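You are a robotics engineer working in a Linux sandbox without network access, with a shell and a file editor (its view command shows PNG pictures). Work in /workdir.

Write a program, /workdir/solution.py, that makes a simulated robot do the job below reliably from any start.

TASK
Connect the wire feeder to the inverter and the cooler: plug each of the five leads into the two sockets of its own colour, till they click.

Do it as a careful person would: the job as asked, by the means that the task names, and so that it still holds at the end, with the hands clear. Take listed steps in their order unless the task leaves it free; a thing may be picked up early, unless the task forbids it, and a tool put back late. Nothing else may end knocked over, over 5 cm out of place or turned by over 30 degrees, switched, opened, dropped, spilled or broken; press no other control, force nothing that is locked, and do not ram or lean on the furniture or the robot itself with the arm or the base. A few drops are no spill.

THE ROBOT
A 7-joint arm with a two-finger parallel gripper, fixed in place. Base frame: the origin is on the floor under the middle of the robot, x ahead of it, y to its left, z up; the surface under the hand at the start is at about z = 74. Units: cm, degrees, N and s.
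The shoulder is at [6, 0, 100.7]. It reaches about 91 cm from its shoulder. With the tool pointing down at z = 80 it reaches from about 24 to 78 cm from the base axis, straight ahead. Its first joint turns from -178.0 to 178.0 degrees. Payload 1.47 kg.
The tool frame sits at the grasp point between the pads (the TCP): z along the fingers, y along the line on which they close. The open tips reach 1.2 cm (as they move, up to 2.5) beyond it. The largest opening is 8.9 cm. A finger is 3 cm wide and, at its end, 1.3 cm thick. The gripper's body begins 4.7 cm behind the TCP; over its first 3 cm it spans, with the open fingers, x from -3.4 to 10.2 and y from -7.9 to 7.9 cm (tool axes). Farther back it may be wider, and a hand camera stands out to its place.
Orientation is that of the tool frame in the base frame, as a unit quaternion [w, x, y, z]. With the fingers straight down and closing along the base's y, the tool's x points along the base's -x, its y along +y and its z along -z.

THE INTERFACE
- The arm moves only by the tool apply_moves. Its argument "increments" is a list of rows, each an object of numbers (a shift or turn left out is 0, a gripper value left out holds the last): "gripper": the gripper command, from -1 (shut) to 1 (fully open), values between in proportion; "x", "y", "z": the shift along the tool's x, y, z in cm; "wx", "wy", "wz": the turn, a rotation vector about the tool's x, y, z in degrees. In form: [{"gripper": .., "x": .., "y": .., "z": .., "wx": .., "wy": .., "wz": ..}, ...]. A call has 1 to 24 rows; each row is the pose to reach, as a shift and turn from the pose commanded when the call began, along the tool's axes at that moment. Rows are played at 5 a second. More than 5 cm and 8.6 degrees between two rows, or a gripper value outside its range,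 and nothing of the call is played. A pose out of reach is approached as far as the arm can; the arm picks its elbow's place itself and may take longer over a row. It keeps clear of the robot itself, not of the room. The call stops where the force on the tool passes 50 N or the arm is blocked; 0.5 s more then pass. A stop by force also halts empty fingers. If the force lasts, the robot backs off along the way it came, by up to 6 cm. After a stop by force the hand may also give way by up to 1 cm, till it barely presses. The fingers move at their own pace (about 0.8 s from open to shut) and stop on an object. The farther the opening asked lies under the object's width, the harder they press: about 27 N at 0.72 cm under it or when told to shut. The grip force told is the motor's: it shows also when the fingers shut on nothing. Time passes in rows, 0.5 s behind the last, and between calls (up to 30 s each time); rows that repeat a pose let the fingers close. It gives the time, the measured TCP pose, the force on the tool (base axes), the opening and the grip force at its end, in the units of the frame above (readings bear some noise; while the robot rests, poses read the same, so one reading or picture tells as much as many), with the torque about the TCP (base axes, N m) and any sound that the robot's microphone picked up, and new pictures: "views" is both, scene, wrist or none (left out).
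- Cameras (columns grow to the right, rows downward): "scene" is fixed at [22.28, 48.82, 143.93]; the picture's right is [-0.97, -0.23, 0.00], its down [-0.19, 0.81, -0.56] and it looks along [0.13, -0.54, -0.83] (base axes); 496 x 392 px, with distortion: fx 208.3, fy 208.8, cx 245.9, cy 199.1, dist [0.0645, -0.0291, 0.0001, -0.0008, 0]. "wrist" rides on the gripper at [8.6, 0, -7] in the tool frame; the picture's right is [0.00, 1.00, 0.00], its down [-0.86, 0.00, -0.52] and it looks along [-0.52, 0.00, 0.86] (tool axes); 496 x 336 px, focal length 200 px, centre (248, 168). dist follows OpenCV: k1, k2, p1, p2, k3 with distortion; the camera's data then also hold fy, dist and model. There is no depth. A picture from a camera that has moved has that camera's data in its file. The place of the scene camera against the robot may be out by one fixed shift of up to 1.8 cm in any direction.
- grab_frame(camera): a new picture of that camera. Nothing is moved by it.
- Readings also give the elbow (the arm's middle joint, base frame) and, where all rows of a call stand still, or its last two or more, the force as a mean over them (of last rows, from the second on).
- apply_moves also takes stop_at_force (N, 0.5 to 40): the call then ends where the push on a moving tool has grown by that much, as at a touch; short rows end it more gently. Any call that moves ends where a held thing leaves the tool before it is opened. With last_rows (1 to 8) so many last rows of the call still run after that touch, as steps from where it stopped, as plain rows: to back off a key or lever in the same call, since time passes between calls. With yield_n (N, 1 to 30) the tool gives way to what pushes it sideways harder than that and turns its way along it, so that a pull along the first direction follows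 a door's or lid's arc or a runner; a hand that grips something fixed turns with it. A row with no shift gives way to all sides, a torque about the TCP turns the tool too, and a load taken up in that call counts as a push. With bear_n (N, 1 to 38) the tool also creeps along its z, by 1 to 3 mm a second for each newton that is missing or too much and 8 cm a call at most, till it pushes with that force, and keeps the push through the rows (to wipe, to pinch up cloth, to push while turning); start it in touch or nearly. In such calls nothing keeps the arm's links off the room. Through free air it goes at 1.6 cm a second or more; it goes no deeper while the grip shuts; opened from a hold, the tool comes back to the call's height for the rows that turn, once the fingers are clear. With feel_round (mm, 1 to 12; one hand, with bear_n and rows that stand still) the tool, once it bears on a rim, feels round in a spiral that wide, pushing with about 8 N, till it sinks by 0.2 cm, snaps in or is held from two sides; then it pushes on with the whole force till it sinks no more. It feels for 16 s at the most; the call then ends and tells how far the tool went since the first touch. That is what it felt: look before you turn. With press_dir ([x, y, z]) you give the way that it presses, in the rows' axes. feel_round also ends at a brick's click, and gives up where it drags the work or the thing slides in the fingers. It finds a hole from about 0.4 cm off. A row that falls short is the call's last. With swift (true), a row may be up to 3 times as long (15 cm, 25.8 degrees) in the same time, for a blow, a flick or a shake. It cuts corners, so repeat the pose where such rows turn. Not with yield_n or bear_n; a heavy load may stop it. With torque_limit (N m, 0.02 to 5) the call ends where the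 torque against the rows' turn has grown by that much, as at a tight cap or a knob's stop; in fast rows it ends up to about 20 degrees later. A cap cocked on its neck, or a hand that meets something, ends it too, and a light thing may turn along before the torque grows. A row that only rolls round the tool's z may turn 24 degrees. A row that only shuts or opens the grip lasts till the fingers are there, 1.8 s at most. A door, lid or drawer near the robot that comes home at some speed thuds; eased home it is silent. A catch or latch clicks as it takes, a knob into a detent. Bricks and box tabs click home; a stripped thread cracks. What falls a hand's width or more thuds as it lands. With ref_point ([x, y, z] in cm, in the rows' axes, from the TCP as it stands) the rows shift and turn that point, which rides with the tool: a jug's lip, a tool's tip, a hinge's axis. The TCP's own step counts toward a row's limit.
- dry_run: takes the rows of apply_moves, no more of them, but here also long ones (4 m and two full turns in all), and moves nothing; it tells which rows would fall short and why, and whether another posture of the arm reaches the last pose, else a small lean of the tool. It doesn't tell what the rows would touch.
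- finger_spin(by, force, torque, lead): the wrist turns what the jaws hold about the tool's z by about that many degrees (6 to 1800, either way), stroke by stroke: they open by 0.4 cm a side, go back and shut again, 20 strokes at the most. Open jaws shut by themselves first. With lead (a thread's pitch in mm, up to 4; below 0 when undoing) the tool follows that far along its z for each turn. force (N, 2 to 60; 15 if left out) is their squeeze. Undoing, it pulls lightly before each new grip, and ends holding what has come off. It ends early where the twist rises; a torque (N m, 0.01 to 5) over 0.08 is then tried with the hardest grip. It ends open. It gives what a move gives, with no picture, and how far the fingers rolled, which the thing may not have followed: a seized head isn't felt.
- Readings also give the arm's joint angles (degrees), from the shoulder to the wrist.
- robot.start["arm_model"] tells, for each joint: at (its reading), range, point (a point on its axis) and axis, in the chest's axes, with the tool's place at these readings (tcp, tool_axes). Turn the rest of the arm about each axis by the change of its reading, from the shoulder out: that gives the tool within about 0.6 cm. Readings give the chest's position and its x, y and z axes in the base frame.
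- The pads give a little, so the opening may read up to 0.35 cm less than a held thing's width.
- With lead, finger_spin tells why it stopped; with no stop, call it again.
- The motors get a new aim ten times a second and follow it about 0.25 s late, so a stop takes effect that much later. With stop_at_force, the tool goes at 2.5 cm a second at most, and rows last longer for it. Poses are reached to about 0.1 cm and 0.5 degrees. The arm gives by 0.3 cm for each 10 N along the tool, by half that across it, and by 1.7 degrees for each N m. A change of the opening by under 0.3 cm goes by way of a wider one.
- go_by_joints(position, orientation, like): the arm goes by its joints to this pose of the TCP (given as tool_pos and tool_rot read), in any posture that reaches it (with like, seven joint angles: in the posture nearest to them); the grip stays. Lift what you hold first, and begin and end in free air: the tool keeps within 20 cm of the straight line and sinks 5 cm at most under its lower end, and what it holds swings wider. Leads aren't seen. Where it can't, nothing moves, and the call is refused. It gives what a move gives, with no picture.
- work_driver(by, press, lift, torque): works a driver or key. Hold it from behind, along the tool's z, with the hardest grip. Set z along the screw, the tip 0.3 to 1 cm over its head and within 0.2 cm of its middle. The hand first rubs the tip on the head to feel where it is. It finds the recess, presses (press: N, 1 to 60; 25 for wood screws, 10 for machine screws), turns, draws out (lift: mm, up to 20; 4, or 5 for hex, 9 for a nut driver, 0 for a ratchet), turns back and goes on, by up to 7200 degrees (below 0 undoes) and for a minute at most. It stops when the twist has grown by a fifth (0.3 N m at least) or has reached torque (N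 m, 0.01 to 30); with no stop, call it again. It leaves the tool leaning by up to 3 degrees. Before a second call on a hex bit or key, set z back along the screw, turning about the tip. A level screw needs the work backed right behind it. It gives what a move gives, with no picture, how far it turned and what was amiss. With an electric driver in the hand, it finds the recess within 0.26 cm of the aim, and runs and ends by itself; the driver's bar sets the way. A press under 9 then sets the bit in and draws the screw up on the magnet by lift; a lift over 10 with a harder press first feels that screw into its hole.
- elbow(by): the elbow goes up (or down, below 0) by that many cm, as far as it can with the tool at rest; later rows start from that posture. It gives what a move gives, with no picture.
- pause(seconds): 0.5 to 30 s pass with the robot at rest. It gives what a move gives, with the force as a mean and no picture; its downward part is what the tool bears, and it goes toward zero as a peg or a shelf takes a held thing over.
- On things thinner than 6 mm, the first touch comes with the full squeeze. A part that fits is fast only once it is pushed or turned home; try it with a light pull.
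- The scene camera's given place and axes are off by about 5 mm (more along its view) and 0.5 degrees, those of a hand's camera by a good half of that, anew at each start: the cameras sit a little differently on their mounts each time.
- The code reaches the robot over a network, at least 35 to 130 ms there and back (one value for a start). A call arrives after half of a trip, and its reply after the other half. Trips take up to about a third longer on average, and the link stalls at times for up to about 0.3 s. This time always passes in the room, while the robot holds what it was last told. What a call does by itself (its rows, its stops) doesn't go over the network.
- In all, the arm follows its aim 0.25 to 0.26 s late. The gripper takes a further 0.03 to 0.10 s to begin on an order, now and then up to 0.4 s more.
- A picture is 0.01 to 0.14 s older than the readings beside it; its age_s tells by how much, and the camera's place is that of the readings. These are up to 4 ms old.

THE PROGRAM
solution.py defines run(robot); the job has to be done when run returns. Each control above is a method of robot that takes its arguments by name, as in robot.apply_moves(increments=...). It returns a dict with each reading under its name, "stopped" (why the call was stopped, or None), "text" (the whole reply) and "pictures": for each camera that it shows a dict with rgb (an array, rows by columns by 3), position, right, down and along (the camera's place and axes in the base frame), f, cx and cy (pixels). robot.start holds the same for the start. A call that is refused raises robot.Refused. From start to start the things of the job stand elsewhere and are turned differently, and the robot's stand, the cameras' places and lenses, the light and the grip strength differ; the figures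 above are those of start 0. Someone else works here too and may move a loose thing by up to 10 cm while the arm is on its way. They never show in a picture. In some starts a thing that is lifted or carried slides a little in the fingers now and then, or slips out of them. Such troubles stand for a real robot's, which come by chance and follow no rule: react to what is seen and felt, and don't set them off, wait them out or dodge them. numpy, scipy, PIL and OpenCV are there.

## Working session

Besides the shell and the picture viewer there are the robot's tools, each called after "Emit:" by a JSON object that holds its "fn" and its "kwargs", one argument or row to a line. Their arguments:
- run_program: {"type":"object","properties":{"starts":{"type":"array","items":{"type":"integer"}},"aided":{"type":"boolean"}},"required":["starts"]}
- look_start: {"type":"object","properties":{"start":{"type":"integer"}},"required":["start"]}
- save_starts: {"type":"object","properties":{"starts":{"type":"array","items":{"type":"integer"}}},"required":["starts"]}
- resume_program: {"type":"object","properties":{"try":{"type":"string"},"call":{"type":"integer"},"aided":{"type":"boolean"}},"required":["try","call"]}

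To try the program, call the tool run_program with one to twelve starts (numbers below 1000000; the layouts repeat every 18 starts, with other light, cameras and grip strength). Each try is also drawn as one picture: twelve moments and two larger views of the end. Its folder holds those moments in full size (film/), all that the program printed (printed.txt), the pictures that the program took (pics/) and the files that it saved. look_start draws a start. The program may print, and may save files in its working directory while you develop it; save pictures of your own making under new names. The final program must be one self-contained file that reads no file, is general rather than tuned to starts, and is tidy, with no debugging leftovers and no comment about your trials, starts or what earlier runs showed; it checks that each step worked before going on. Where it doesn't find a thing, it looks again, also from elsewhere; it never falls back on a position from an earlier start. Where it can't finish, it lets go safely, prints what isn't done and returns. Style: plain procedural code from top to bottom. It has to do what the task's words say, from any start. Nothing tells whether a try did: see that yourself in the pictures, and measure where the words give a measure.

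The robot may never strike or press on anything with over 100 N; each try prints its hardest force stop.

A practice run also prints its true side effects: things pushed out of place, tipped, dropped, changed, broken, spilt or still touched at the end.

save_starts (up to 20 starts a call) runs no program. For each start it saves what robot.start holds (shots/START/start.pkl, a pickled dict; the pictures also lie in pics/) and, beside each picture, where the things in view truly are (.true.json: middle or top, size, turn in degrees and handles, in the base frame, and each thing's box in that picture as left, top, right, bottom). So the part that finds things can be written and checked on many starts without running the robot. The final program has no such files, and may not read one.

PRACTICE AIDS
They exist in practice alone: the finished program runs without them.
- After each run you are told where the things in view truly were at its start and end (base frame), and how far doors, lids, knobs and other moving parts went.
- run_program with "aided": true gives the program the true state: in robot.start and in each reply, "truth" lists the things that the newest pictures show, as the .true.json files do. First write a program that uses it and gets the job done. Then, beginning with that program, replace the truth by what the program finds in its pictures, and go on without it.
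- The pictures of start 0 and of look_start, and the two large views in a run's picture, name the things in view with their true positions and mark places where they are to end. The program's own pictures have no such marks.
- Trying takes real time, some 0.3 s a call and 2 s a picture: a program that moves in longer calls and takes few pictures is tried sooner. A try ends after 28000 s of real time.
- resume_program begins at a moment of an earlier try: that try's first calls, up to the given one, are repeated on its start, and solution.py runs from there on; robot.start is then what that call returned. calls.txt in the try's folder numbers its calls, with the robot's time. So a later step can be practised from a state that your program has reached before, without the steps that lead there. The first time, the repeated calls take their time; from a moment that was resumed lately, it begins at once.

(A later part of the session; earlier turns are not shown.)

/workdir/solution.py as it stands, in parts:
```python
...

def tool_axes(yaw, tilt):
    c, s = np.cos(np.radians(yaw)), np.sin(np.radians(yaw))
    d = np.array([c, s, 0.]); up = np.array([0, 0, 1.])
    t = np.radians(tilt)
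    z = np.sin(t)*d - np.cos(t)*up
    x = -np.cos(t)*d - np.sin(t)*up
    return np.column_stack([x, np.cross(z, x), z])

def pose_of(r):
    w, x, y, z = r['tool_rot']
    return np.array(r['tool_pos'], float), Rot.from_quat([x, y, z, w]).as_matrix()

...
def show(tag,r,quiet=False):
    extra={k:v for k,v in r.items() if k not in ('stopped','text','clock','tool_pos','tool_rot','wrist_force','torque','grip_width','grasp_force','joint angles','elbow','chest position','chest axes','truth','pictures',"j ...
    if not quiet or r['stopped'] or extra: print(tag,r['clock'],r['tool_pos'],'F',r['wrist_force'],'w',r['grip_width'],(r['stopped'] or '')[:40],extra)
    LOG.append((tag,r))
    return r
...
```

Emit:
{"fn": "run_program", "kwargs": {
  "starts": [4]
}}

```text
start 4: the program ran to its end; ended at 185 s after 132 calls; force stops 0; side effects: hu red lead b is still touched; picture: runs/006_start4/film.png
truly, at the start (base frame, cm): yellow control lead middle [33.2, 9.5, 74.5]; yellow plug middle [44.2, 5.4, 74.9], turned -123.0 degrees; yellow plug middle [42.8, 3.1, 74.9], turned -111.0 degrees; black power lead middle [38.0, -3.7, 74.6]; black plug middle [49.4, -7.5, 75.1], turned -122.0 degrees; black plug middle [46.1, -12.5, 75.1], turned -123.0 degrees; red water hose middle [41.4, -25.4, 74.5]; red plug middle [51.3, -18.7, 74.8], turned -71.0 degrees; red plug middle [53.3, -24.4, 74.8], turned -71.0 degrees; green gas hose middle [31.7, -36.5, 74.5]; green plug middle [43.7, -36.7, 74.8], turned -105.0 degrees; green plug middle [42.1, -42.4, 74.8], turned -105.0 degrees; blue water hose middle [39.1, -42.6, 74.8]; blue plug middle [50.4, -46.1, 74.8], turned -120.0 degrees; blue plug middle [47.4, -51.3, 74.8], turned -120.0 degrees
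truly, at the end (base frame, cm): yellow control lead middle [33.2, 9.5, 74.5]; black power lead middle [38.0, -3.7, 74.6]; black plug middle [49.4, -7.5, 75.1], turned -122.0 degrees; red water hose middle [42.2, -31.1, 75.8]; red plug middle [53.1, -24.1, 74.9], turned -72.0 degrees; red plug middle [53.8, -34.9, 79.1], turned -90.0 degrees; green gas hose middle [31.8, -36.5, 74.5]; green plug middle [43.8, -37.0, 74.8], turned -107.0 degrees; green plug middle [42.1, -42.4, 74.8], turned -105.0 degrees; blue water hose middle [39.1, -42.6, 74.8]; blue plug middle [50.4, -46.1, 74.8], turned -120.0 degrees; blue plug middle [47.4, -51.3, 74.8], turned -120.0 degrees
-0.5 [ 0.3  -0.01  0.04] [-4.06, 3.01, 1.09] [0.07, 0.01, 0.15] None None
    -1 [ 0.58 -0.04  0.02] [-9.6, 5.78, 2.67] [0.13, 0.08, 0.2] None None
    -1.5 [ 0.76 -0.05 -0.02] [-14.83, 7.5, 4.77] [0.23, 0.11, 0.26] None None
    -2 [ 1.07 -0.03 -0.13] [-17.77, 7.29, 3.74] [0.23, -0.57, 0.19] snap None
     pull [ 1.11 -0.01 -0.15] [-13.03, 6.03, 1.55] None None
     pull [ 1.1   0.   -0.15] [-6.33, 4.55, -0.5] None None
     pull [ 1.08  0.02 -0.13] [0.01, 3.15, -2.94] None None
     pull [ 1.05  0.02 -0.12] [5.73, 0.89, -5.45] None None
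     pull [ 1.02  0.01 -0.12] [12.07, -1.64, -7.39] None None
     pull [ 0.4  -0.03 -0.09] [7.48, 0.9, -5.65] None None
back 125.9 [52.63, -35.31, 81.58] F [0.0, 0.3, -1.1] w 1.69  {'heard': 'pop'}
== 0 0 10 p start [-0.31  0.09  0.04]
    -0.5 [ 0.23  0.   -0.03] [-4.75, 1.46, -0.22] [0.03, 0.06, 0.04] None None
    -1 [ 0.41  0.02 -0.03] [-10.94, 2.54, 1.68] [0.03, 0.13, 0.12] None None
    -1.5 [ 0.58  0.   -0.  ] [-16.27, 3.84, 3.95] [0.01, 0.15, 0.17] None None
    -2 [ 0.7  -0.03 -0.16] [-24.31, 6.65, 4.97] [0.06, 0.24, 0.29] None None
== 0.3 0 0 f start [-0.24  0.07 -0.03]
    [ 1.33 -0.34  0.14] 5.600000000000023 [0.1, -0.7, -2.2] 
heard: snap
stopped in row 5: it sank and bears again, or is held from two sides; the commanded pose is now the measured one snap
     pull [ 1.33 -0.33  0.13] [4.3, -1.75, -2.72] None None
     pull [ 1.28 -0.33  0.13] [9.6, -3.7, -4.95] None None
     pull [ 1.   -0.29  0.16] [10.26, -4.4, -6.06] None None
     pull [ 0.17 -0.33  0.26] [0.28, 0.06, -1.04] pop None
== 0 -0.4 0 f start [-0.3  -0.03 -0.04]
    [ 1.4  -0.04  0.57] 7.400000000000006 [-1.3, -0.7, -1.6] 
heard: snap
stopped in row 5: it sank and bears again, or is held from two sides; the commanded pose is now the measured one snap
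     pull [ 1.39 -0.03  0.56] [4.93, -2.13, -3.42] None None
     pull [ 1.29 -0.05  0.54] [10.25, -3.1, -4.64] None None
     pull [ 1.07 -0.02  0.56] [10.44, -3.41, -6.25] None None
     pull [ 0.26 -0.03  0.6 ] [0.46, -0.24, -1.74] pop None
== 0.2 0.5 0 f start [-0.31  0.04  0.06]
    [ 1.43 -0.17 -0.45] 7.5 [-0.3, 0.4, -0.6] 
heard: snap
stopped in row 5: it sank and bears again, or is held from two sides; the commanded pose is now the measured one snap
     pull [ 1.43 -0.16 -0.46] [4.96, -2.46, -2.76] None None
     pull [ 1.38 -0.15 -0.47] [10.47, -4.24, -4.52] None None
     pull [ 0.66 -0.15 -0.45] [5.45, -2.93, -3.4] None None
     pull [ 0.29 -0.12 -0.48] [0.52, -0.87, -0.54] pop None
```

```bash
cd /workdir; R=$(ls -d runs/* | tail -1); head -c 5500 $R/printed.txt | cut -c1-220
```

```text
down 6.0 [52.11, -24.73, 76.97] F [0.3, 0.1, 0.4] w 2.69  {}
shut 7.2 [52.11, -24.73, 76.99] F [-0.7, 0.6, -0.7] w 1.69  {'mean force': [-0.05, 0.08, 0.02]}
== 0 0 0 p start [-0.36 -0.06 -0.02]
    -0.5 [ 0.32 -0.01  0.03] [-3.95, 0.94, 1.68] [0.0, -0.01, 0.0] None None
    -1 [ 0.64 -0.02  0.03] [-6.22, 0.91, 2.41] [0.06, -0.02, 0.03] None None
    -1.5 [ 0.83 -0.07  0.04] [-12.8, 4.46, 4.98] [0.08, 0.04, 0.19] None None
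    -2 [ 1.24 -0.05  0.04] [-14.2, 4.46, 4.96] [0.11, 0.09, 0.16] snap None
     pull [ 1.24 -0.05  0.03] [-9.75, 2.72, 3.13] None None
     pull [ 1.22 -0.03  0.02] [-2.02, -0.48, 0.1] None None
     pull [ 1.21 -0.02 -0.  ] [3.32, -2.11, -2.13] None None
     pull [ 1.2  -0.01 -0.  ] [7.9, -3.41, -3.99] None None
     pull [ 0.88  0.   -0.02] [10.17, -4.39, -4.05] None None
     pull [ 0.09 -0.01  0.01] [1.19, -1.29, -0.95] pop None
== 0.15 0 0 p start [-0.32 -0.04  0.02]
    -0.5 [ 0.26 -0.09  0.04] [-3.54, -0.35, -0.45] [0.01, 0.09, -0.02] None None
    -1 [ 0.59 -0.1   0.02] [-5.08, -1.02, -0.4] [-0.01, 0.12, -0.01] None None
    -1.5 [ 0.81 -0.11  0.05] [-11.99, 1.88, 2.18] [0.06, 0.13, 0.07] None None
    -2 [ 1.22 -0.13  0.05] [-13.55, 1.74, 2.82] [0.01, 0.14, 0.1] snap None
     pull [ 1.22 -0.13  0.04] [-9.22, -0.1, 1.03] None None
     pull [ 1.21 -0.12  0.03] [-2.34, -2.06, -2.44] None None
     pull [ 1.2  -0.11  0.02] [2.97, -3.67, -3.8] None None
     pull [ 1.18 -0.09 -0.  ] [9.05, -5.63, -5.51] None None
     pull [ 0.93 -0.08 -0.02] [10.19, -5.72, -5.65] None None
     pull [ 0.14 -0.06  0.04] [1.26, -2.53, -2.42] pop None
== 0.3 0 0 p start [-0.28 -0.03  0.07]
    -0.5 [ 0.29 -0.21  0.03] [-3.62, -2.24, 0.56] [-0.02, 0.02, -0.06] None None
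    -1 [ 0.61 -0.21  0.04] [-6.41, -1.7, 1.1] [-0.05, 0.06, -0.08] None None
    -1.5 [ 0.82 -0.24  0.01] [-13.58, 0.86, 5.25] [0.0, 0.07, 0.05] None None
    -2 [ 1.22 -0.24  0.03] [-13.71, 1.43, 3.88] [-0.01, 0.11, 0.06] snap None
     pull [ 1.21 -0.24  0.01] [-10.81, 0.33, 3.91] None None
     pull [ 1.21 -0.24 -0.  ] [-5.07, -1.17, 1.88] None None
     pull [ 1.19 -0.21 -0.01] [3.37, -5.24, -2.66] None None
     pull [ 1.16 -0.22 -0.02] [9.68, -6.43, -4.71] None None
     pull [ 0.96 -0.18 -0.03] [9.99, -6.1, -4.89] None None
     pull [ 0.17 -0.21 -0.03] [1.75, -3.4, -1.18] pop None
== 0 0.2 0 p start [-0.38  0.02 -0.08]
    -0.5 [ 0.31  0.02 -0.13] [-3.82, 0.9, -0.66] [0.01, 0.11, 0.02] None None
    -1 [ 0.69  0.03 -0.13] [-7.93, 2.63, 2.29] [0.07, 0.07, 0.09] None None
    -1.5 [ 1.05  0.   -0.14] [-11.57, 3.76, 2.17] [0.04, 0.11, 0.13] None None
    -2 [ 1.23 -0.02 -0.13] [-15.12, 4.34, 3.62] [0.11, 0.13, 0.17] snap None
     pull [ 1.23 -0.01 -0.14] [-8.77, 1.89, -0.3] None None
     pull [ 1.22  0.   -0.15] [-3.14, -0.13, -2.3] None None
     pull [ 1.2   0.02 -0.17] [1.87, -2.22, -5.21] None None
     pull [ 1.2   0.04 -0.18] [6.83, -4.25, -6.79] None None
     pull [ 1.09  0.06 -0.14] [9.79, -5.14, -6.63] None None
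     pull [ 0.46  0.05 -0.1 ] [5.27, -2.99, -4.83] None None
     pull [ 0.05  0.07 -0.08] [0.29, -0.96, -3.04] pop None
== 0 -0.2 0 p start [-0.29  0.02  0.02]
    -0.5 [ 0.51 -0.02  0.22] [-3.53, 1.77, 3.14] [0.03, -0.06, 0.1] None None
    -1 [0.66 0.   0.2 ] [-8.77, 2.51, 5.3] [0.13, -0.06, 0.13] None None
    -1.5 [ 1.09 -0.01  0.15] [-10.41, 3.84, 4.05] [0.11, 0.03, 0.15] snap None
     pull [1.09 0.01 0.14] [-3.09, 0.38, 1.79] None None
     pull [1.08 0.03 0.13] [2.62, -2.23, -0.05] None None
     pull [1.07 0.03 0.11] [7.72, -3.09, -1.76] None None
     pull [0.92 0.03 0.1 ] [10.39, -4.11, -2.31] None None
     pull [0.03 0.05 0.06] [0.16, -0.37, -0.1] pop None
== 0 0 5 p start [-0.24  0.06  0.03]
    -0.5 [ 0.3   0.01 -0.06] [-4.13, -0.63, 0.43] [-0.03, 0.05, -0.01] None None
    -1 [ 0.56  0.   -0.01] [-8.48, 0.09, 1.98] [0.02, 0.1, 0.01] None None
    -1.5 [ 0.69 -0.02 -0.03] [-15.22, 3.4, 4.68] [0.02, 0.09, 0.18] None None
    -2 [ 0.85 -0.03 -0.12] [-22.12, 5.03, 6.01] [0.1, 0.22, 0.22] None None
== 0 0 -5 p start [-0.36 -0.08  0.07]
    -0.5 [ 0.3  -0.01  0.04] [-4.06, 3.01, 1.09] [0.07, 0.01, 0.15] None None
    -1 [ 0.58 -0.04  0.02] [-9.6, 5.78, 2.67] [0.13, 0.08, 0.2] None None
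    -1.5 [ 0.76 -0.05 -0.02] [-14.83, 7.5, 4.77] [0.23, 0.11, 0.26] None None
    -2 [ 1.07 -0.03 -0.13] [-17.77, 7.29, 3.74] [0.23, -0.57, 0.19] snap None
     pull [ 1.11 -0.01 -0.15] [-13.03, 6.03, 1.55] None None
     pull [ 1.1   0.   -0.15] [-6.33, 4.55, -0.5] None None
     pull [ 1.08  0.02 -0.13] [0.01, 3.15, -2.94] None None
     pull [ 1.05  0.02 -0.12] [5.73, 0.89, -5.45] None None
     pull [ 1.02  0.01 -0.12] [12.07, -1.64, -7.39] None None
     pull [ 0.4  -0.03 -0.09] [7.48, 0.9, -5.65] None None
back 125.9 [52.63, -35.31, 81.58] F [0.0, 0.3, -1.1] w 1.69  {'heard': 'pop'}
== 0 0 10 p start [-0.31  0.09  0.04]
    -0.5 [ 0.23  0.   -0.03] [-4.75, 1.46, -0.22] [0.03, 0.06, 0.04] None None
    -1 [ 0.41  0.02 -0.03] [-10.94, 2.54, 1.68] [0.03, 0.13, 0.12] None None
    -1.5 [ 0.58  0.   -0.  ] [-16.27, 3.84, 3.95] [0.01, 0.15, 0.17] None None
    -2 [ 0.7  -0.03 -0.16] [-24.31, 6.65, 4.97] [0.06, 0.24, 0.29] None None
== 0.3 0 0 f start [-0.24  0.07 -0.03]
    [ 1.33 -0.34  0.14] 5.600000000000023 [0.1, -0.7, -2.2] 
heard: snap
stopped in row 5: it sank and bears again, or is held from two sides; the commanded pose is now the measured one snap
     pull [ 1.33 -0.33  0.13] [4.3, -1.75, -2.72] None None
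     pull [ 1.28 -0.33  0.13] [9.6, -3.7, -4.95] None None
     pull [ 1.   -0.29  0.16] [10.2
```

```bash
mkdir -p /workdir/src; cd /workdir; cat > src/a_head.py <<'EOF'
"""Connect the wire feeder to the inverter and the cooler with the five coloured leads.

Units are cm, degrees and N. Points are in the base frame unless said otherwise.
"""
from types import SimpleNamespace

import cv2
import numpy as np
from scipy import ndimage
from scipy.optimize import least_squares
from scipy.spatial.transform import Rotation

UP = np.array([0.0, 0.0, 1.0])

# The sockets from left to right, with their rough places along the machines' fronts.
SOCKETS = [("black", -31.0), ("yellow", -25.5), ("green", -20.0),
           ("black", -11.0), ("yellow", -5.5), ("green", 0.0), ("blue", 5.5), ("red", 11.0),
           ("blue", 21.2), ("red", 26.7)]
MACHINES = [(0, 1, 2), (3, 4, 5, 6, 7), (8, 9)]
SOCKET_HEIGHT = 5.0
DISC_RADIUS = 1.97
ROUGH_TABLE_Z = 74.0

# The leads, in the order in which they get least in each other's way.
COLOURS = ["black", "yellow", "green", "blue", "red"]
HUE = {"yellow": 44, "green": 138, "blue": 221, "red": 2}
EDGE_SATURATION = {"yellow": 0.44, "green": 0.27, "blue": 0.35, "red": 0.37}
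PLUG_RADIUS = {"black": 1.1, "yellow": 0.9, "green": 0.84, "blue": 0.84, "red": 0.84}
CABLE_RADIUS = {"black": 0.42, "yellow": 0.27, "green": 0.35, "blue": 0.35, "red": 0.35}
HALF_BODY = 1.88
PIN_LENGTH = 1.2
FERRULE_LENGTH = 1.15

# The hand.
FULL_OPENING = 8.9
TILT = 21.0


class Trouble(Exception):
    """A step didn't work; the text says why."""


# ---------------------------------------------------------------- geometry

def unit(v):
    return v / np.linalg.norm(v, axis=-1, keepdims=True)


def heading(yaw, pitch=0.0):
    a, b = np.radians(yaw), np.radians(pitch)
    return np.stack([np.cos(a) * np.cos(b), np.sin(a) * np.cos(b), np.sin(b) + 0 * a], axis=-1)


def yaw_of(v):
    return np.degrees(np.arctan2(v[..., 1], v[..., 0]))


def pitch_of(v):
    return np.degrees(np.arcsin(unit(v)[..., 2]))


def wrap(angle):
    return (angle + 180.0) % 360.0 - 180.0


def turn(rotation_vector):
    return cv2.Rodrigues(np.radians(np.asarray(rotation_vector, float)))[0]


def turn_between(axes_from, axes_to):
    """The rotation vector from one frame to another, in the first one's axes."""
    return np.degrees(Rotation.from_matrix(axes_from.T @ axes_to).as_rotvec())


def tool_axes(yaw, tilt):
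    """Fingers down and leaning by tilt towards yaw, with the camera behind them."""
    x, z = -heading(yaw, tilt), heading(yaw, tilt - 90.0)
    return np.column_stack([x, np.cross(z, x), z])


def bench_point(job, side, out, height):
    """The point so far right of the feeder's middle, out from the fronts and over the table."""
    side, out, height = (np.asarray(v, float)[..., None] for v in (side, out, height))
    return job.origin + side * job.right - out * job.inward + height * UP


def bench_coords(job, points):
    d = points - job.origin
    return d @ job.right, -d @ job.inward, d[..., 2]


def set_bench(job, origin, yaw):
    job.origin, job.yaw = np.asarray(origin, float), float(yaw)
    job.inward, job.right = heading(yaw), heading(yaw - 90.0)


EOF
cat > src/b_arm.py <<'EOF'
# ---------------------------------------------------------------- the arm
# With the camera on the robot's side of the hand, the last joint is near one end of its range
# or the other. "Wind" (+1 or -1) is the end in use; changing it takes almost a full turn.

def forward(job, joints):
    """The tool's place and axes, and each joint's axis and place, at these joint angles."""
    model = job.arm
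    axes, shift = np.eye(3), np.zeros(3)
    spins, pivots = [], []
    for axis, point, rest, angle in zip(model["axis"], model["point"], model["at"], joints):
        spins.append(axes @ axis)
        pivots.append(axes @ point + shift)
        step = turn(np.multiply(axis, angle - rest))
        shift = shift + axes @ (point - step @ point)
        axes = axes @ step
    return (axes @ model["tcp"] + shift + job.chest, axes @ np.transpose(model["tool_axes"]),
            np.array(spins), np.array(pivots) + job.chest)


def azimuth(job, place):
    return yaw_of(place - job.shoulder)


def posture(job, place, axes, wind):
    """Joint angles for a pose, elbow high and far from the limits, and the strain in them."""
    low, high = np.array(job.arm["range"]).T
    toward = azimuth(job, place)
    twist = wrap(yaw_of(axes[:, 1]) - 90.0 - toward)
    swing = wind * np.clip(25.0 - wind * twist, 0.0, 50.0)
    joints = np.array([toward + swing, 25.0, -swing, 120.0, wind * 20.0 + swing, 35.0,
                       wind * min(180.0 - wind * twist, 150.0)])
    for k in range(60):
        at, at_axes, spins, pivots = forward(job, joints)
        error = np.r_[(place - at) / 30.0, cv2.Rodrigues(axes @ at_axes.T)[0].ravel()]
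        jacobian = np.vstack([np.cross(spins, at - pivots).T / 30.0, spins.T])
        inverse = jacobian.T @ np.linalg.inv(jacobian @ jacobian.T + 1e-3 * np.eye(6))
        wish = 0.5 * (np.clip((low + 30 - joints) / 30, 0, None) ** 2
                      - np.clip((joints - high + 30) / 30, 0, None) ** 2)
        wish[:3] += np.cross(spins[:3], pivots[3] - pivots[:3])[:, 2] / 300.0
        step = inverse @ error + (k < 50) * (wish - inverse @ jacobian @ wish)
        step *= 0.2 / max(np.abs(step).max(), 0.2)
        joints = np.clip(joints + np.degrees(step), low + 4, high - 4)
    if np.abs(error).max() > 0.004:
        return joints, np.inf
    return joints, max(0.0, 25.0 - min((joints - low).min(), (high - joints).min()))


def take_reading(job, reply):
    w, x, y, z = reply["tool_rot"]
    job.reply = reply
    job.place = np.array(reply["tool_pos"], float)
    job.axes = Rotation.from_quat([x, y, z, w]).as_matrix()
    job.wind = 1 if reply["joint angles"][6] > 0 else -1
    job.heard += str(reply.get("heard") or "").replace(",", " ").split()


def grip_command(opening):
    return float(np.clip(2.0 * opening / FULL_OPENING - 1.0, -1.0, 1.0))


def rows_along(job, poses, step=4.5, degrees=8.0):
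    """Rows that lead in straight lines from the present pose through these poses."""
    rows, place, axes = [], job.place, job.axes
    for next_place, next_axes in poses:
        swing = turn_between(axes, next_axes)
        count = int(max(np.linalg.norm(next_place - place) / step,
                        np.linalg.norm(swing) / degrees)) + 1
        for part in np.arange(1, count + 1) / count:
            shift = job.axes.T @ (place + part * (next_place - place) - job.place)
            spin = turn_between(job.axes, axes @ turn(part * swing))
            rows.append(dict(zip(("x", "y", "z", "wx", "wy", "wz"), map(float, np.r_[shift, spin]))))
        place, axes = next_place, next_axes
    return rows


def play(job, rows, **options):
    """Play rows; True if they ran to their end."""
    take_reading(job, job.robot.apply_moves(increments=rows, **options))
    return not job.reply["stopped"] and "out of reach" not in job.reply["text"]


def move(job, place, axes, step=4.5, opening=None, **options):
    """Move the tool in a straight line; True if it got there."""
    while True:
        rows = rows_along(job, [(place, axes)], step)
        if opening is not None:
            rows[0]["gripper"] = grip_command(opening)
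        if len(rows) <= 24:
            return play(job, rows, **options)
        if not play(job, rows[:24], **options):
            return False


def within_reach(job, poses):
    rows = rows_along(job, poses, step=100.0, degrees=45.0)
    return "fall short" not in job.robot.dry_run(increments=rows)["text"]


def set_fingers(job, opening):
    play(job, [{"gripper": grip_command(opening)}])


def go_by_joints(job, place, axes, wind):
    x, y, z, w = Rotation.from_matrix(axes).as_quat()
    joints, _ = posture(job, place, axes, wind)
    try:
        take_reading(job, job.robot.go_by_joints(
            position=place.tolist(), orientation=[float(v) for v in (w, x, y, z)],
            like=joints.tolist()))
    except job.robot.Refused as refusal:
        raise Trouble(f"the arm can't change its posture: {refusal}")


def home_pose(job, toward, wind):
    """A pose near the robot and higher than the machines."""
    place = job.shoulder + 32.0 * heading(toward)
    place[2] = job.origin[2] + 36.0
    return place, tool_axes(toward + 20.0 * wind, 5.0)


def rewind(job, toward, wind):
    """Sort out the arm's posture, high over the bench, for work in this direction."""
    place, axes = home_pose(job, azimuth(job, job.place), job.wind)
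    if not move(job, place, axes) and job.place[2] < job.origin[2] + 20.0:
        move(job, job.place + UP * (job.origin[2] + 24.0 - job.place[2]), job.axes)
    go_by_joints(job, *home_pose(job, toward, wind), wind)


def travel(job, place, axes, wind, **options):
    """Take the empty hand through free air to a pose, changing posture first if need be."""
    if wind != job.wind or not within_reach(job, [(place, axes)]):
        rewind(job, azimuth(job, place), wind)
    return move(job, place, axes, **options)


EOF
cat > src/c_pic.py <<'EOF'
# ---------------------------------------------------------------- pictures

def colour_maps(view):
    """For each lead's colour a map that is 1 on it, 0.5 at its edge and 0 off it."""
    image = view.rgb.astype(np.float32)
    top = image.max(axis=2)
    grey = (image.min(axis=2) > 0.67 * top) & (top < 245)
    grey &= top >= np.percentile(top[grey], 65)
    view.image = image / np.median(image[grey], axis=0)
    hue, saturation, value = cv2.split(cv2.cvtColor(view.image, cv2.COLOR_RGB2HSV))
    view.maps = {}
    for colour, middle in HUE.items():
        near = np.clip((30.0 - np.abs(wrap(hue - middle))) / 10.0, 0, 1)
        strong = np.clip(0.5 + 0.9 * (saturation / EDGE_SATURATION[colour] - 1.0), 0, 1)
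        view.maps[colour] = near * strong * np.clip((value - 0.1) / 0.08, 0, 1)
    ground = cv2.blur(cv2.morphologyEx(cv2.blur(view.image.min(axis=2), (3, 3)), cv2.MORPH_CLOSE,
                                       np.ones((45, 45), np.uint8)), (15, 15))
    dark = np.clip(0.5 + (0.52 - value / np.maximum(ground, 0.05)) / 0.36, 0, 1)
    view.maps["black"] = dark * (1.0 - np.maximum.reduce(list(view.maps.values())))


def mount_camera(view, mount):
    """Correct the camera's given pose by the error of its mounting (shift, turn)."""
    view.place = view.given_place + view.given_axes @ mount[:3]
    view.axes = view.given_axes @ turn(mount[3:])


def project(view, points):
    """Pixels (column, row) of points, and their depths."""
    local = (points - view.place) @ view.axes
    depth = np.maximum(local[..., 2], 0.01)
    return view.centre + view.focal * local[..., :2] / depth[..., None], depth


def sample(image, pixels, outside=0.0):
    flat = np.clip(pixels, -9.0, 9999.0).reshape(-1, 2).astype(np.float32)
    grid = np.resize(flat, (len(flat) // 1024 + 1, 1024, 2))
    values = cv2.remap(image, grid, None, cv2.INTER_LINEAR, borderValue=(outside,) * 3)
    return values.reshape((-1,) + image.shape[2:])[:len(flat)].reshape(pixels.shape[:-1] + image.shape[2:])


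def make_view(job, reply):
    shot = reply["pictures"]["wrist"]
    view = SimpleNamespace(
        rgb=shot["rgb"], focal=shot["f"], centre=np.array([shot["cx"], shot["cy"]]),
        given_place=np.array(shot["position"], float),
        given_axes=np.column_stack([shot["right"], shot["down"], shot["along"]]),
        tool_place=job.place, tool_axes=job.axes, opening=reply["grip_width"])
    mount_camera(view, job.mount)
    colour_maps(view)
    return view


def look_from(job, place, axes, wind):
    """A picture from this pose of the tool, with the fingers wide open."""
    travel(job, place, axes, wind, opening=FULL_OPENING)
    play(job, [{}], views="wrist")
    return make_view(job, job.reply)


EOF
cat > src/d_sockets.py <<'EOF'
# ---------------------------------------------------------------- finding the sockets

def match_socket_row(job, view):
    """Find the row of coloured discs in a picture from afar: score, yaw and middle."""
    cell = 0.6
    x, y = np.meshgrid(*(np.arange(-100.0, 100.0, cell),) * 2)
    grid = np.stack([x, y, np.full_like(x, ROUGH_TABLE_Z + SOCKET_HEIGHT)], axis=-1)
    pixels, _ = project(view, grid)
    blobs = {colour: np.minimum(cv2.GaussianBlur(sample(view.maps[colour], pixels), (0, 0), 1.4) / 0.5, 1)
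             for colour in HUE}
    best = (0.0, 0.0, None)
    looking = yaw_of(view.axes[:, 2])
    for yaw in looking + np.arange(-90.0, 90.0, 1.5):
        dx, dy, _ = -heading(yaw - 90.0) / cell
        score = sum(cv2.warpAffine(blobs[colour], np.float32([[1, 0, side * dx], [0, 1, side * dy]]), x.shape)
                    for colour, side in SOCKETS if colour in HUE)
        if score.max() > best[0]:
            best = (score.max(), yaw, grid.reshape(-1, 3)[score.argmax()])
    return best


def find_disc(job, view, colour, guess, search):
    """The pixel of a socket's middle, from the rim of its disc; None if that isn't well seen."""
    cell = 0.2
    span = np.arange(-round((search + 2.7) / cell), round((search + 2.7) / cell) + 1) * cell
    across, upward = np.meshgrid(span, span)
    patch = guess + across[..., None] * job.right + upward[..., None] * UP
    radius = np.hypot(across, upward)
    ring, around = (radius > 1.2) & (radius < 1.85), (radius > 2.15) & (radius < 2.7)
    kernel = (ring / ring.sum() - around / around.sum()).astype(np.float32)
    response = cv2.filter2D(sample(view.maps[colour], project(view, patch)[0]), -1, kernel)
    response[radius > search] = 0.0
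    if response.max() < 0.35:
        return None
    middle = patch.reshape(-1, 3)[response.argmax()]

    angles, radii = np.arange(72) * np.pi / 36, np.linspace(1.45, 2.5, 22)
    circle = np.column_stack([np.cos(angles), np.sin(angles), np.ones(72)])
    spokes = circle[:, :2] @ np.array([job.right, UP])
    for _ in range(4):
        rays = sample(view.image, project(view, middle + spokes[:, None] * radii[:, None])[0], 9.0)
        inner, outer = rays[:, :3].mean(axis=1), rays[:, -3:].mean(axis=1)
        disc, panel = np.median(inner, axis=0), np.median(outer, axis=0)
        contrast = np.linalg.norm(disc - panel)
        good = ((np.linalg.norm(inner - disc, axis=1) < 0.3 * contrast)
                & (np.linalg.norm(outer - panel, axis=1) < 0.3 * contrast))
        if good.sum() < 30:
            return None
        step = (inner - outer)[good, None]
        inside = ((rays[good] - outer[good, None]) * step).sum(-1) / (step ** 2).sum(-1)
        rim = radii[0] + (np.clip(inside, -0.1, 1.1).sum(axis=1) - 0.5) * (radii[1] - radii[0])
        fit = np.linalg.lstsq(circle[good], rim, rcond=None)[0]
        middle = middle + fit[0] * job.right + fit[1] * UP
    if good.sum() < 54 or np.std(circle[good] @ fit - rim) > 0.07 or abs(fit[2] - DISC_RADIUS) > 0.3:
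        return None
    return project(view, middle)[0]


def adjust_sockets(job, views, search):
    """Solve for the sockets' places and the camera's mounting; gives each socket's sightings."""
    sightings = [[(k, find_disc(job, view, colour, job.sockets[k], search))
                  for k, (colour, _) in enumerate(SOCKETS) if colour in HUE or search < 2.0]
                 for view in views]
    sightings = [[(k, pixel) for k, pixel in seen if pixel is not None] for seen in sightings]
    counts = np.bincount([k for seen in sightings for k, _ in seen], minlength=len(SOCKETS))
    if (counts >= 2).sum() < 4:
        raise Trouble("too few sockets seen")
    sides = np.array([side for _, side in SOCKETS])

    def misfit(values):
        mount, middle, yaw, offsets = values[:6], values[6:9], values[9], values[10:].reshape(-1, 3)
        sockets = middle + sides[:, None] * heading(yaw - 90.0) + offsets
        errors = [mount, 0.2 * offsets.ravel()]
        errors += [3.0 * np.diff(offsets[list(machine)], axis=0).ravel() for machine in MACHINES]
        for view, seen in zip(views, sightings):
            mount_camera(view, mount)
            errors += [project(view, sockets[k])[0] - pixel for k, pixel in seen]
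        return np.concatenate(errors)

    start = np.r_[job.mount, job.origin + SOCKET_HEIGHT * UP, job.yaw, np.zeros(3 * len(SOCKETS))]
    values = least_squares(misfit, start, loss="soft_l1", f_scale=0.5, max_nfev=25).x
    if np.median(np.abs(misfit(values))) > 1.0:
        raise Trouble("the pictures of the sockets don't agree")
    job.mount = values[:6]
    job.sockets = values[6:9] + sides[:, None] * heading(values[9] - 90.0) + values[10:].reshape(-1, 3)
    along, middle = np.polyfit(sides, job.sockets, 1)
    set_bench(job, middle - SOCKET_HEIGHT * UP, yaw_of(along) + 90.0)
    return counts


def socket_view(job, side, out, height, yaw, tilt, roll=0.0):
    axes = turn(roll * heading(job.yaw + yaw)) @ tool_axes(job.yaw + yaw, tilt)
    return look_from(job, bench_point(job, side, out, height), axes, 1)


def measure_sockets(job):
    """Look at the fronts from several sides, first from a safe distance."""
    job.sockets = bench_point(job, [side for _, side in SOCKETS], 0.0, SOCKET_HEIGHT)
    views = [socket_view(job, side, 19.0, 21.0, yaw, 25.0) for side, yaw in ((18, 0), (0, 5), (-16, 20))]
    adjust_sockets(job, views, 4.0)
    for pose in ((-23, 10, 12, 20, 25), (-10, 11, 13, 50, 10), (2, 9, 12, 5, 5, -20),
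                 (12, 11, 14, 45, 35), (22, 10, 12, 5, 25, 15), (14, 11, 13, -25, 15)):
        views.append(socket_view(job, *pose))
    counts = adjust_sockets(job, views, 1.0)
    for k in np.flatnonzero(counts < 2):
        views += [socket_view(job, SOCKETS[k][1] + side, 10, 12, 10 + 3 * side, 25) for side in (0, 6)]
    if counts.min() < 2 and adjust_sockets(job, views, 1.5).min() < 1:
        raise Trouble("a socket isn't to be seen")


def find_sockets(job):
    """Find the machines, turning to look around if they aren't in the first picture."""
    view = make_view(job, job.robot.start)
    for toward in (0.0, 40.0, -40.0, 80.0, -80.0, None):
        score, yaw, middle = match_socket_row(job, view)
        if score > 3.3:
            set_bench(job, middle - SOCKET_HEIGHT * UP, yaw)
            try:
                return measure_sockets(job)
            except Trouble as trouble:
                print("Looking again:", trouble)
                job.mount = np.zeros(6)
        if toward is not None:
            view = look_from(job, *home_pose(job, toward, 1), 1)
    raise Trouble("the machines' sockets weren't found")


EOF
cat > src/dev.py <<'EOF'


# ---- development wrapper
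import pickle, time
np.set_printoptions(precision=2, suppress=True, linewidth=200)
DUMP = []
def keep(tag, job, views, **more):
    DUMP.append(dict(tag=tag, clock=job.reply['clock'], truth=[t for v in views for t in (getattr(v,'truth',None) or [])],
        job={k: v for k, v in vars(job).items() if k not in ('robot', 'reply', 'views')}, **more,
        views=[{k: v for k, v in vars(v).items() if k in ('rgb','focal','centre','given_place','given_axes','tool_place','tool_axes','opening')} for v in views]))
_make_view = make_view
def make_view(job, reply):
    v = _make_view(job, reply); v.truth = reply.get('truth'); return v
_run = run
def run(robot):
    try:
        _run(robot)
    finally:
        pickle.dump(DUMP, open('dump.pkl', 'wb'))
EOF
cat > ex5.py <<'EOF'
def run(robot):
    job = SimpleNamespace(robot=robot, arm=robot.start["arm_model"], chest=np.array(robot.start["chest position"]), mount=np.zeros(6), heard=[])
    job.shoulder = job.chest + job.arm["point"][0]
    set_bench(job, ROUGH_TABLE_Z * UP, 0.0)
    take_reading(job, robot.start)
    global adjust_sockets
    old=adjust_sockets
    def adjust_sockets(job,views,search):
        keep('cal',job,views)
        c=old(job,views,search); print(job.reply['clock'],c,job.mount,job.yaw,job.origin); return c
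    find_sockets(job)
    print(np.array(bench_coords(job,job.sockets)))
    views=[socket_view(job,*p) for p in ((22,21,22,0,5),(0,12,24,5,-8),(-21,21,22,15,5))]
    keep('survey',job,views)
    print(job.reply['clock'],job.reply['joint angles'])
EOF
cat src/a_head.py src/b_arm.py src/c_pic.py src/d_sockets.py ex5.py src/dev.py > solution.py
```

```text
(no output)
```

Emit:
{"fn": "run_program", "kwargs": {
  "starts": [8,11],
  "aided": true
}}

```text
start 8: the program ran to its end; ended at 48 s after 37 calls; force stops 0; side effects: none; picture: runs/007_start8/film.png
truly, at the start (base frame, cm): yellow control lead middle [29.6, 40.6, 74.5]; yellow plug middle [30.0, 52.6, 74.9], turned -16.0 degrees; yellow plug middle [35.7, 50.9, 74.9], turned -16.0 degrees; black power lead middle [34.8, 32.9, 74.6]; black plug middle [37.6, 44.5, 75.1], turned -28.0 degrees; black plug middle [42.9, 41.7, 75.1], turned -28.0 degrees; red water hose middle [38.9, 21.6, 74.8]; red plug middle [44.0, 32.4, 74.9], turned -39.0 degrees; red plug middle [48.2, 28.9, 74.9], turned -37.0 degrees; green gas hose middle [47.2, 22.7, 74.5]; green plug middle [56.7, 29.9, 74.8], turned -68.0 degrees; green plug middle [59.1, 24.4, 74.8], turned -68.0 degrees; blue water hose middle [49.8, 5.2, 74.5]; blue plug middle [57.0, 14.8, 74.8], turned -52.0 degrees; blue plug middle [60.8, 10.1, 74.8], turned -51.0 degrees
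truly, at the end (base frame, cm): yellow control lead middle [29.6, 40.6, 74.5]; yellow plug middle [30.0, 52.6, 74.9], turned -16.0 degrees; yellow plug middle [35.7, 50.9, 74.9], turned -16.0 degrees; black power lead middle [34.8, 32.9, 74.6]; black plug middle [37.6, 44.5, 75.1], turned -28.0 degrees; black plug middle [42.9, 41.7, 75.1], turned -28.0 degrees; red water hose middle [38.9, 21.6, 74.8]; red plug middle [44.0, 32.4, 74.9], turned -39.0 degrees; red plug middle [48.2, 28.9, 74.9], turned -37.0 degrees; green gas hose middle [47.2, 22.7, 74.5]; green plug middle [56.7, 29.9, 74.8], turned -68.0 degrees; green plug middle [59.1, 24.4, 74.8], turned -68.0 degrees; brass tip holder middle [5.4, 59.1, 76.5], turned -45.0 degrees; gas diffuser middle [0.8, 63.7, 76.4], turned -45.0 degrees; insulator ring middle [-3.5, 68.0, 75.8], turned -45.0 degrees; blue peg board middle [-3.5, 68.0, 75.3], turned -45.0 degrees
17.1 [0 2 3 0 3 3 3 3 2 2] [ 0.29 -0.16 -0.23  0.06 -0.27  0.06] 45.05033344048213 [54.84 42.25 73.74]
36.7 [4 4 5 7 6 8 7 7 6 4] [ 0.17 -0.11 -0.41 -0.11 -0.25  0.07] 45.09649378181132 [54.87 42.12 74.  ]
[[-31.01 -25.5  -20.   -11.02  -5.53  -0.03   5.48  10.99  21.24  26.76]
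 [  0.01   0.01   0.01   0.    -0.01  -0.01  -0.01  -0.02   0.02   0.01]
 [  5.04   5.03   5.03   5.02   5.01   5.     4.99   4.98   4.98   4.97]]
47.8 [161.3, 24.1, -103.3, 122.8, 27.4, 60.8, 164.6]

start 11: the program ran to its end; ended at 43 s after 38 calls; force stops 0; side effects: none; picture: runs/007_start11/film.png
truly, at the start (base frame, cm): yellow control lead middle [12.9, 41.7, 74.5]; yellow plug middle [19.5, 51.8, 74.9], turned -48.0 degrees; yellow plug middle [23.5, 47.4, 74.9], turned -47.0 degrees; black power lead middle [31.3, 35.0, 74.6]; black plug middle [38.3, 44.6, 75.1], turned -50.0 degrees; black plug middle [42.1, 40.0, 75.1], turned -50.0 degrees; red water hose middle [34.7, 17.5, 74.5]; red plug middle [39.8, 28.3, 74.8], turned -40.0 degrees; red plug middle [44.4, 24.5, 74.8], turned -40.0 degrees; green gas hose middle [52.0, 13.9, 74.5]; green plug middle [56.4, 25.0, 74.8], turned -36.0 degrees; green plug middle [61.3, 21.5, 74.8], turned -36.0 degrees; blue water hose middle [59.4, 5.4, 74.5]; blue plug middle [64.2, 16.4, 74.8], turned -38.0 degrees; blue plug middle [68.9, 12.7, 74.8], turned -38.0 degrees
truly, at the end (base frame, cm): yellow control lead middle [12.9, 41.7, 74.5]; yellow plug middle [19.5, 51.8, 74.9], turned -48.0 degrees; yellow plug middle [23.5, 47.4, 74.9], turned -47.0 degrees; black power lead middle [31.3, 35.0, 74.6]; black plug middle [38.3, 44.6, 75.1], turned -50.0 degrees; black plug middle [42.1, 40.0, 75.1], turned -50.0 degrees; red water hose middle [34.7, 17.5, 74.5]; red plug middle [39.8, 28.3, 74.8], turned -40.0 degrees; red plug middle [44.4, 24.5, 74.8], turned -40.0 degrees; green gas hose middle [52.0, 13.9, 74.5]; green plug middle [56.4, 25.0, 74.8], turned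 -36.0 degrees; green plug middle [61.3, 21.5, 74.8], turned -36.0 degrees; blue water hose middle [59.4, 5.4, 74.5]; blue plug middle [64.2, 16.4, 74.8], turned -38.0 degrees; blue plug middle [68.9, 12.7, 74.8], turned -38.0 degrees; brass tip holder middle [1.8, 55.6, 76.5], turned -45.0 degrees
10.4 [0 2 0 0 3 3 3 3 2 2] [ 0.08 -0.03 -0.03 -0.04  0.05 -0.02] 44.63151112207817 [51.43 38.6  73.82]
28.3 [4 4 2 6 6 8 7 7 6 4] [ 0.05  0.05 -0.08 -0.12  0.29 -0.08] 45.01704607477495 [51.33 38.68 73.98]
[[-31.01 -25.51 -20.01 -11.02  -5.51  -0.01   5.49  10.99  21.22  26.75]
 [  0.01   0.01   0.    -0.02  -0.01  -0.01  -0.01  -0.01   0.02   0.  ]
 [  4.99   4.99   4.99   4.99   5.     4.99   5.     5.     5.02   5.  ]]
42.7 [19.6, -18.5, 45.3, 132.7, 15.8, 56.4, 175.5]
```

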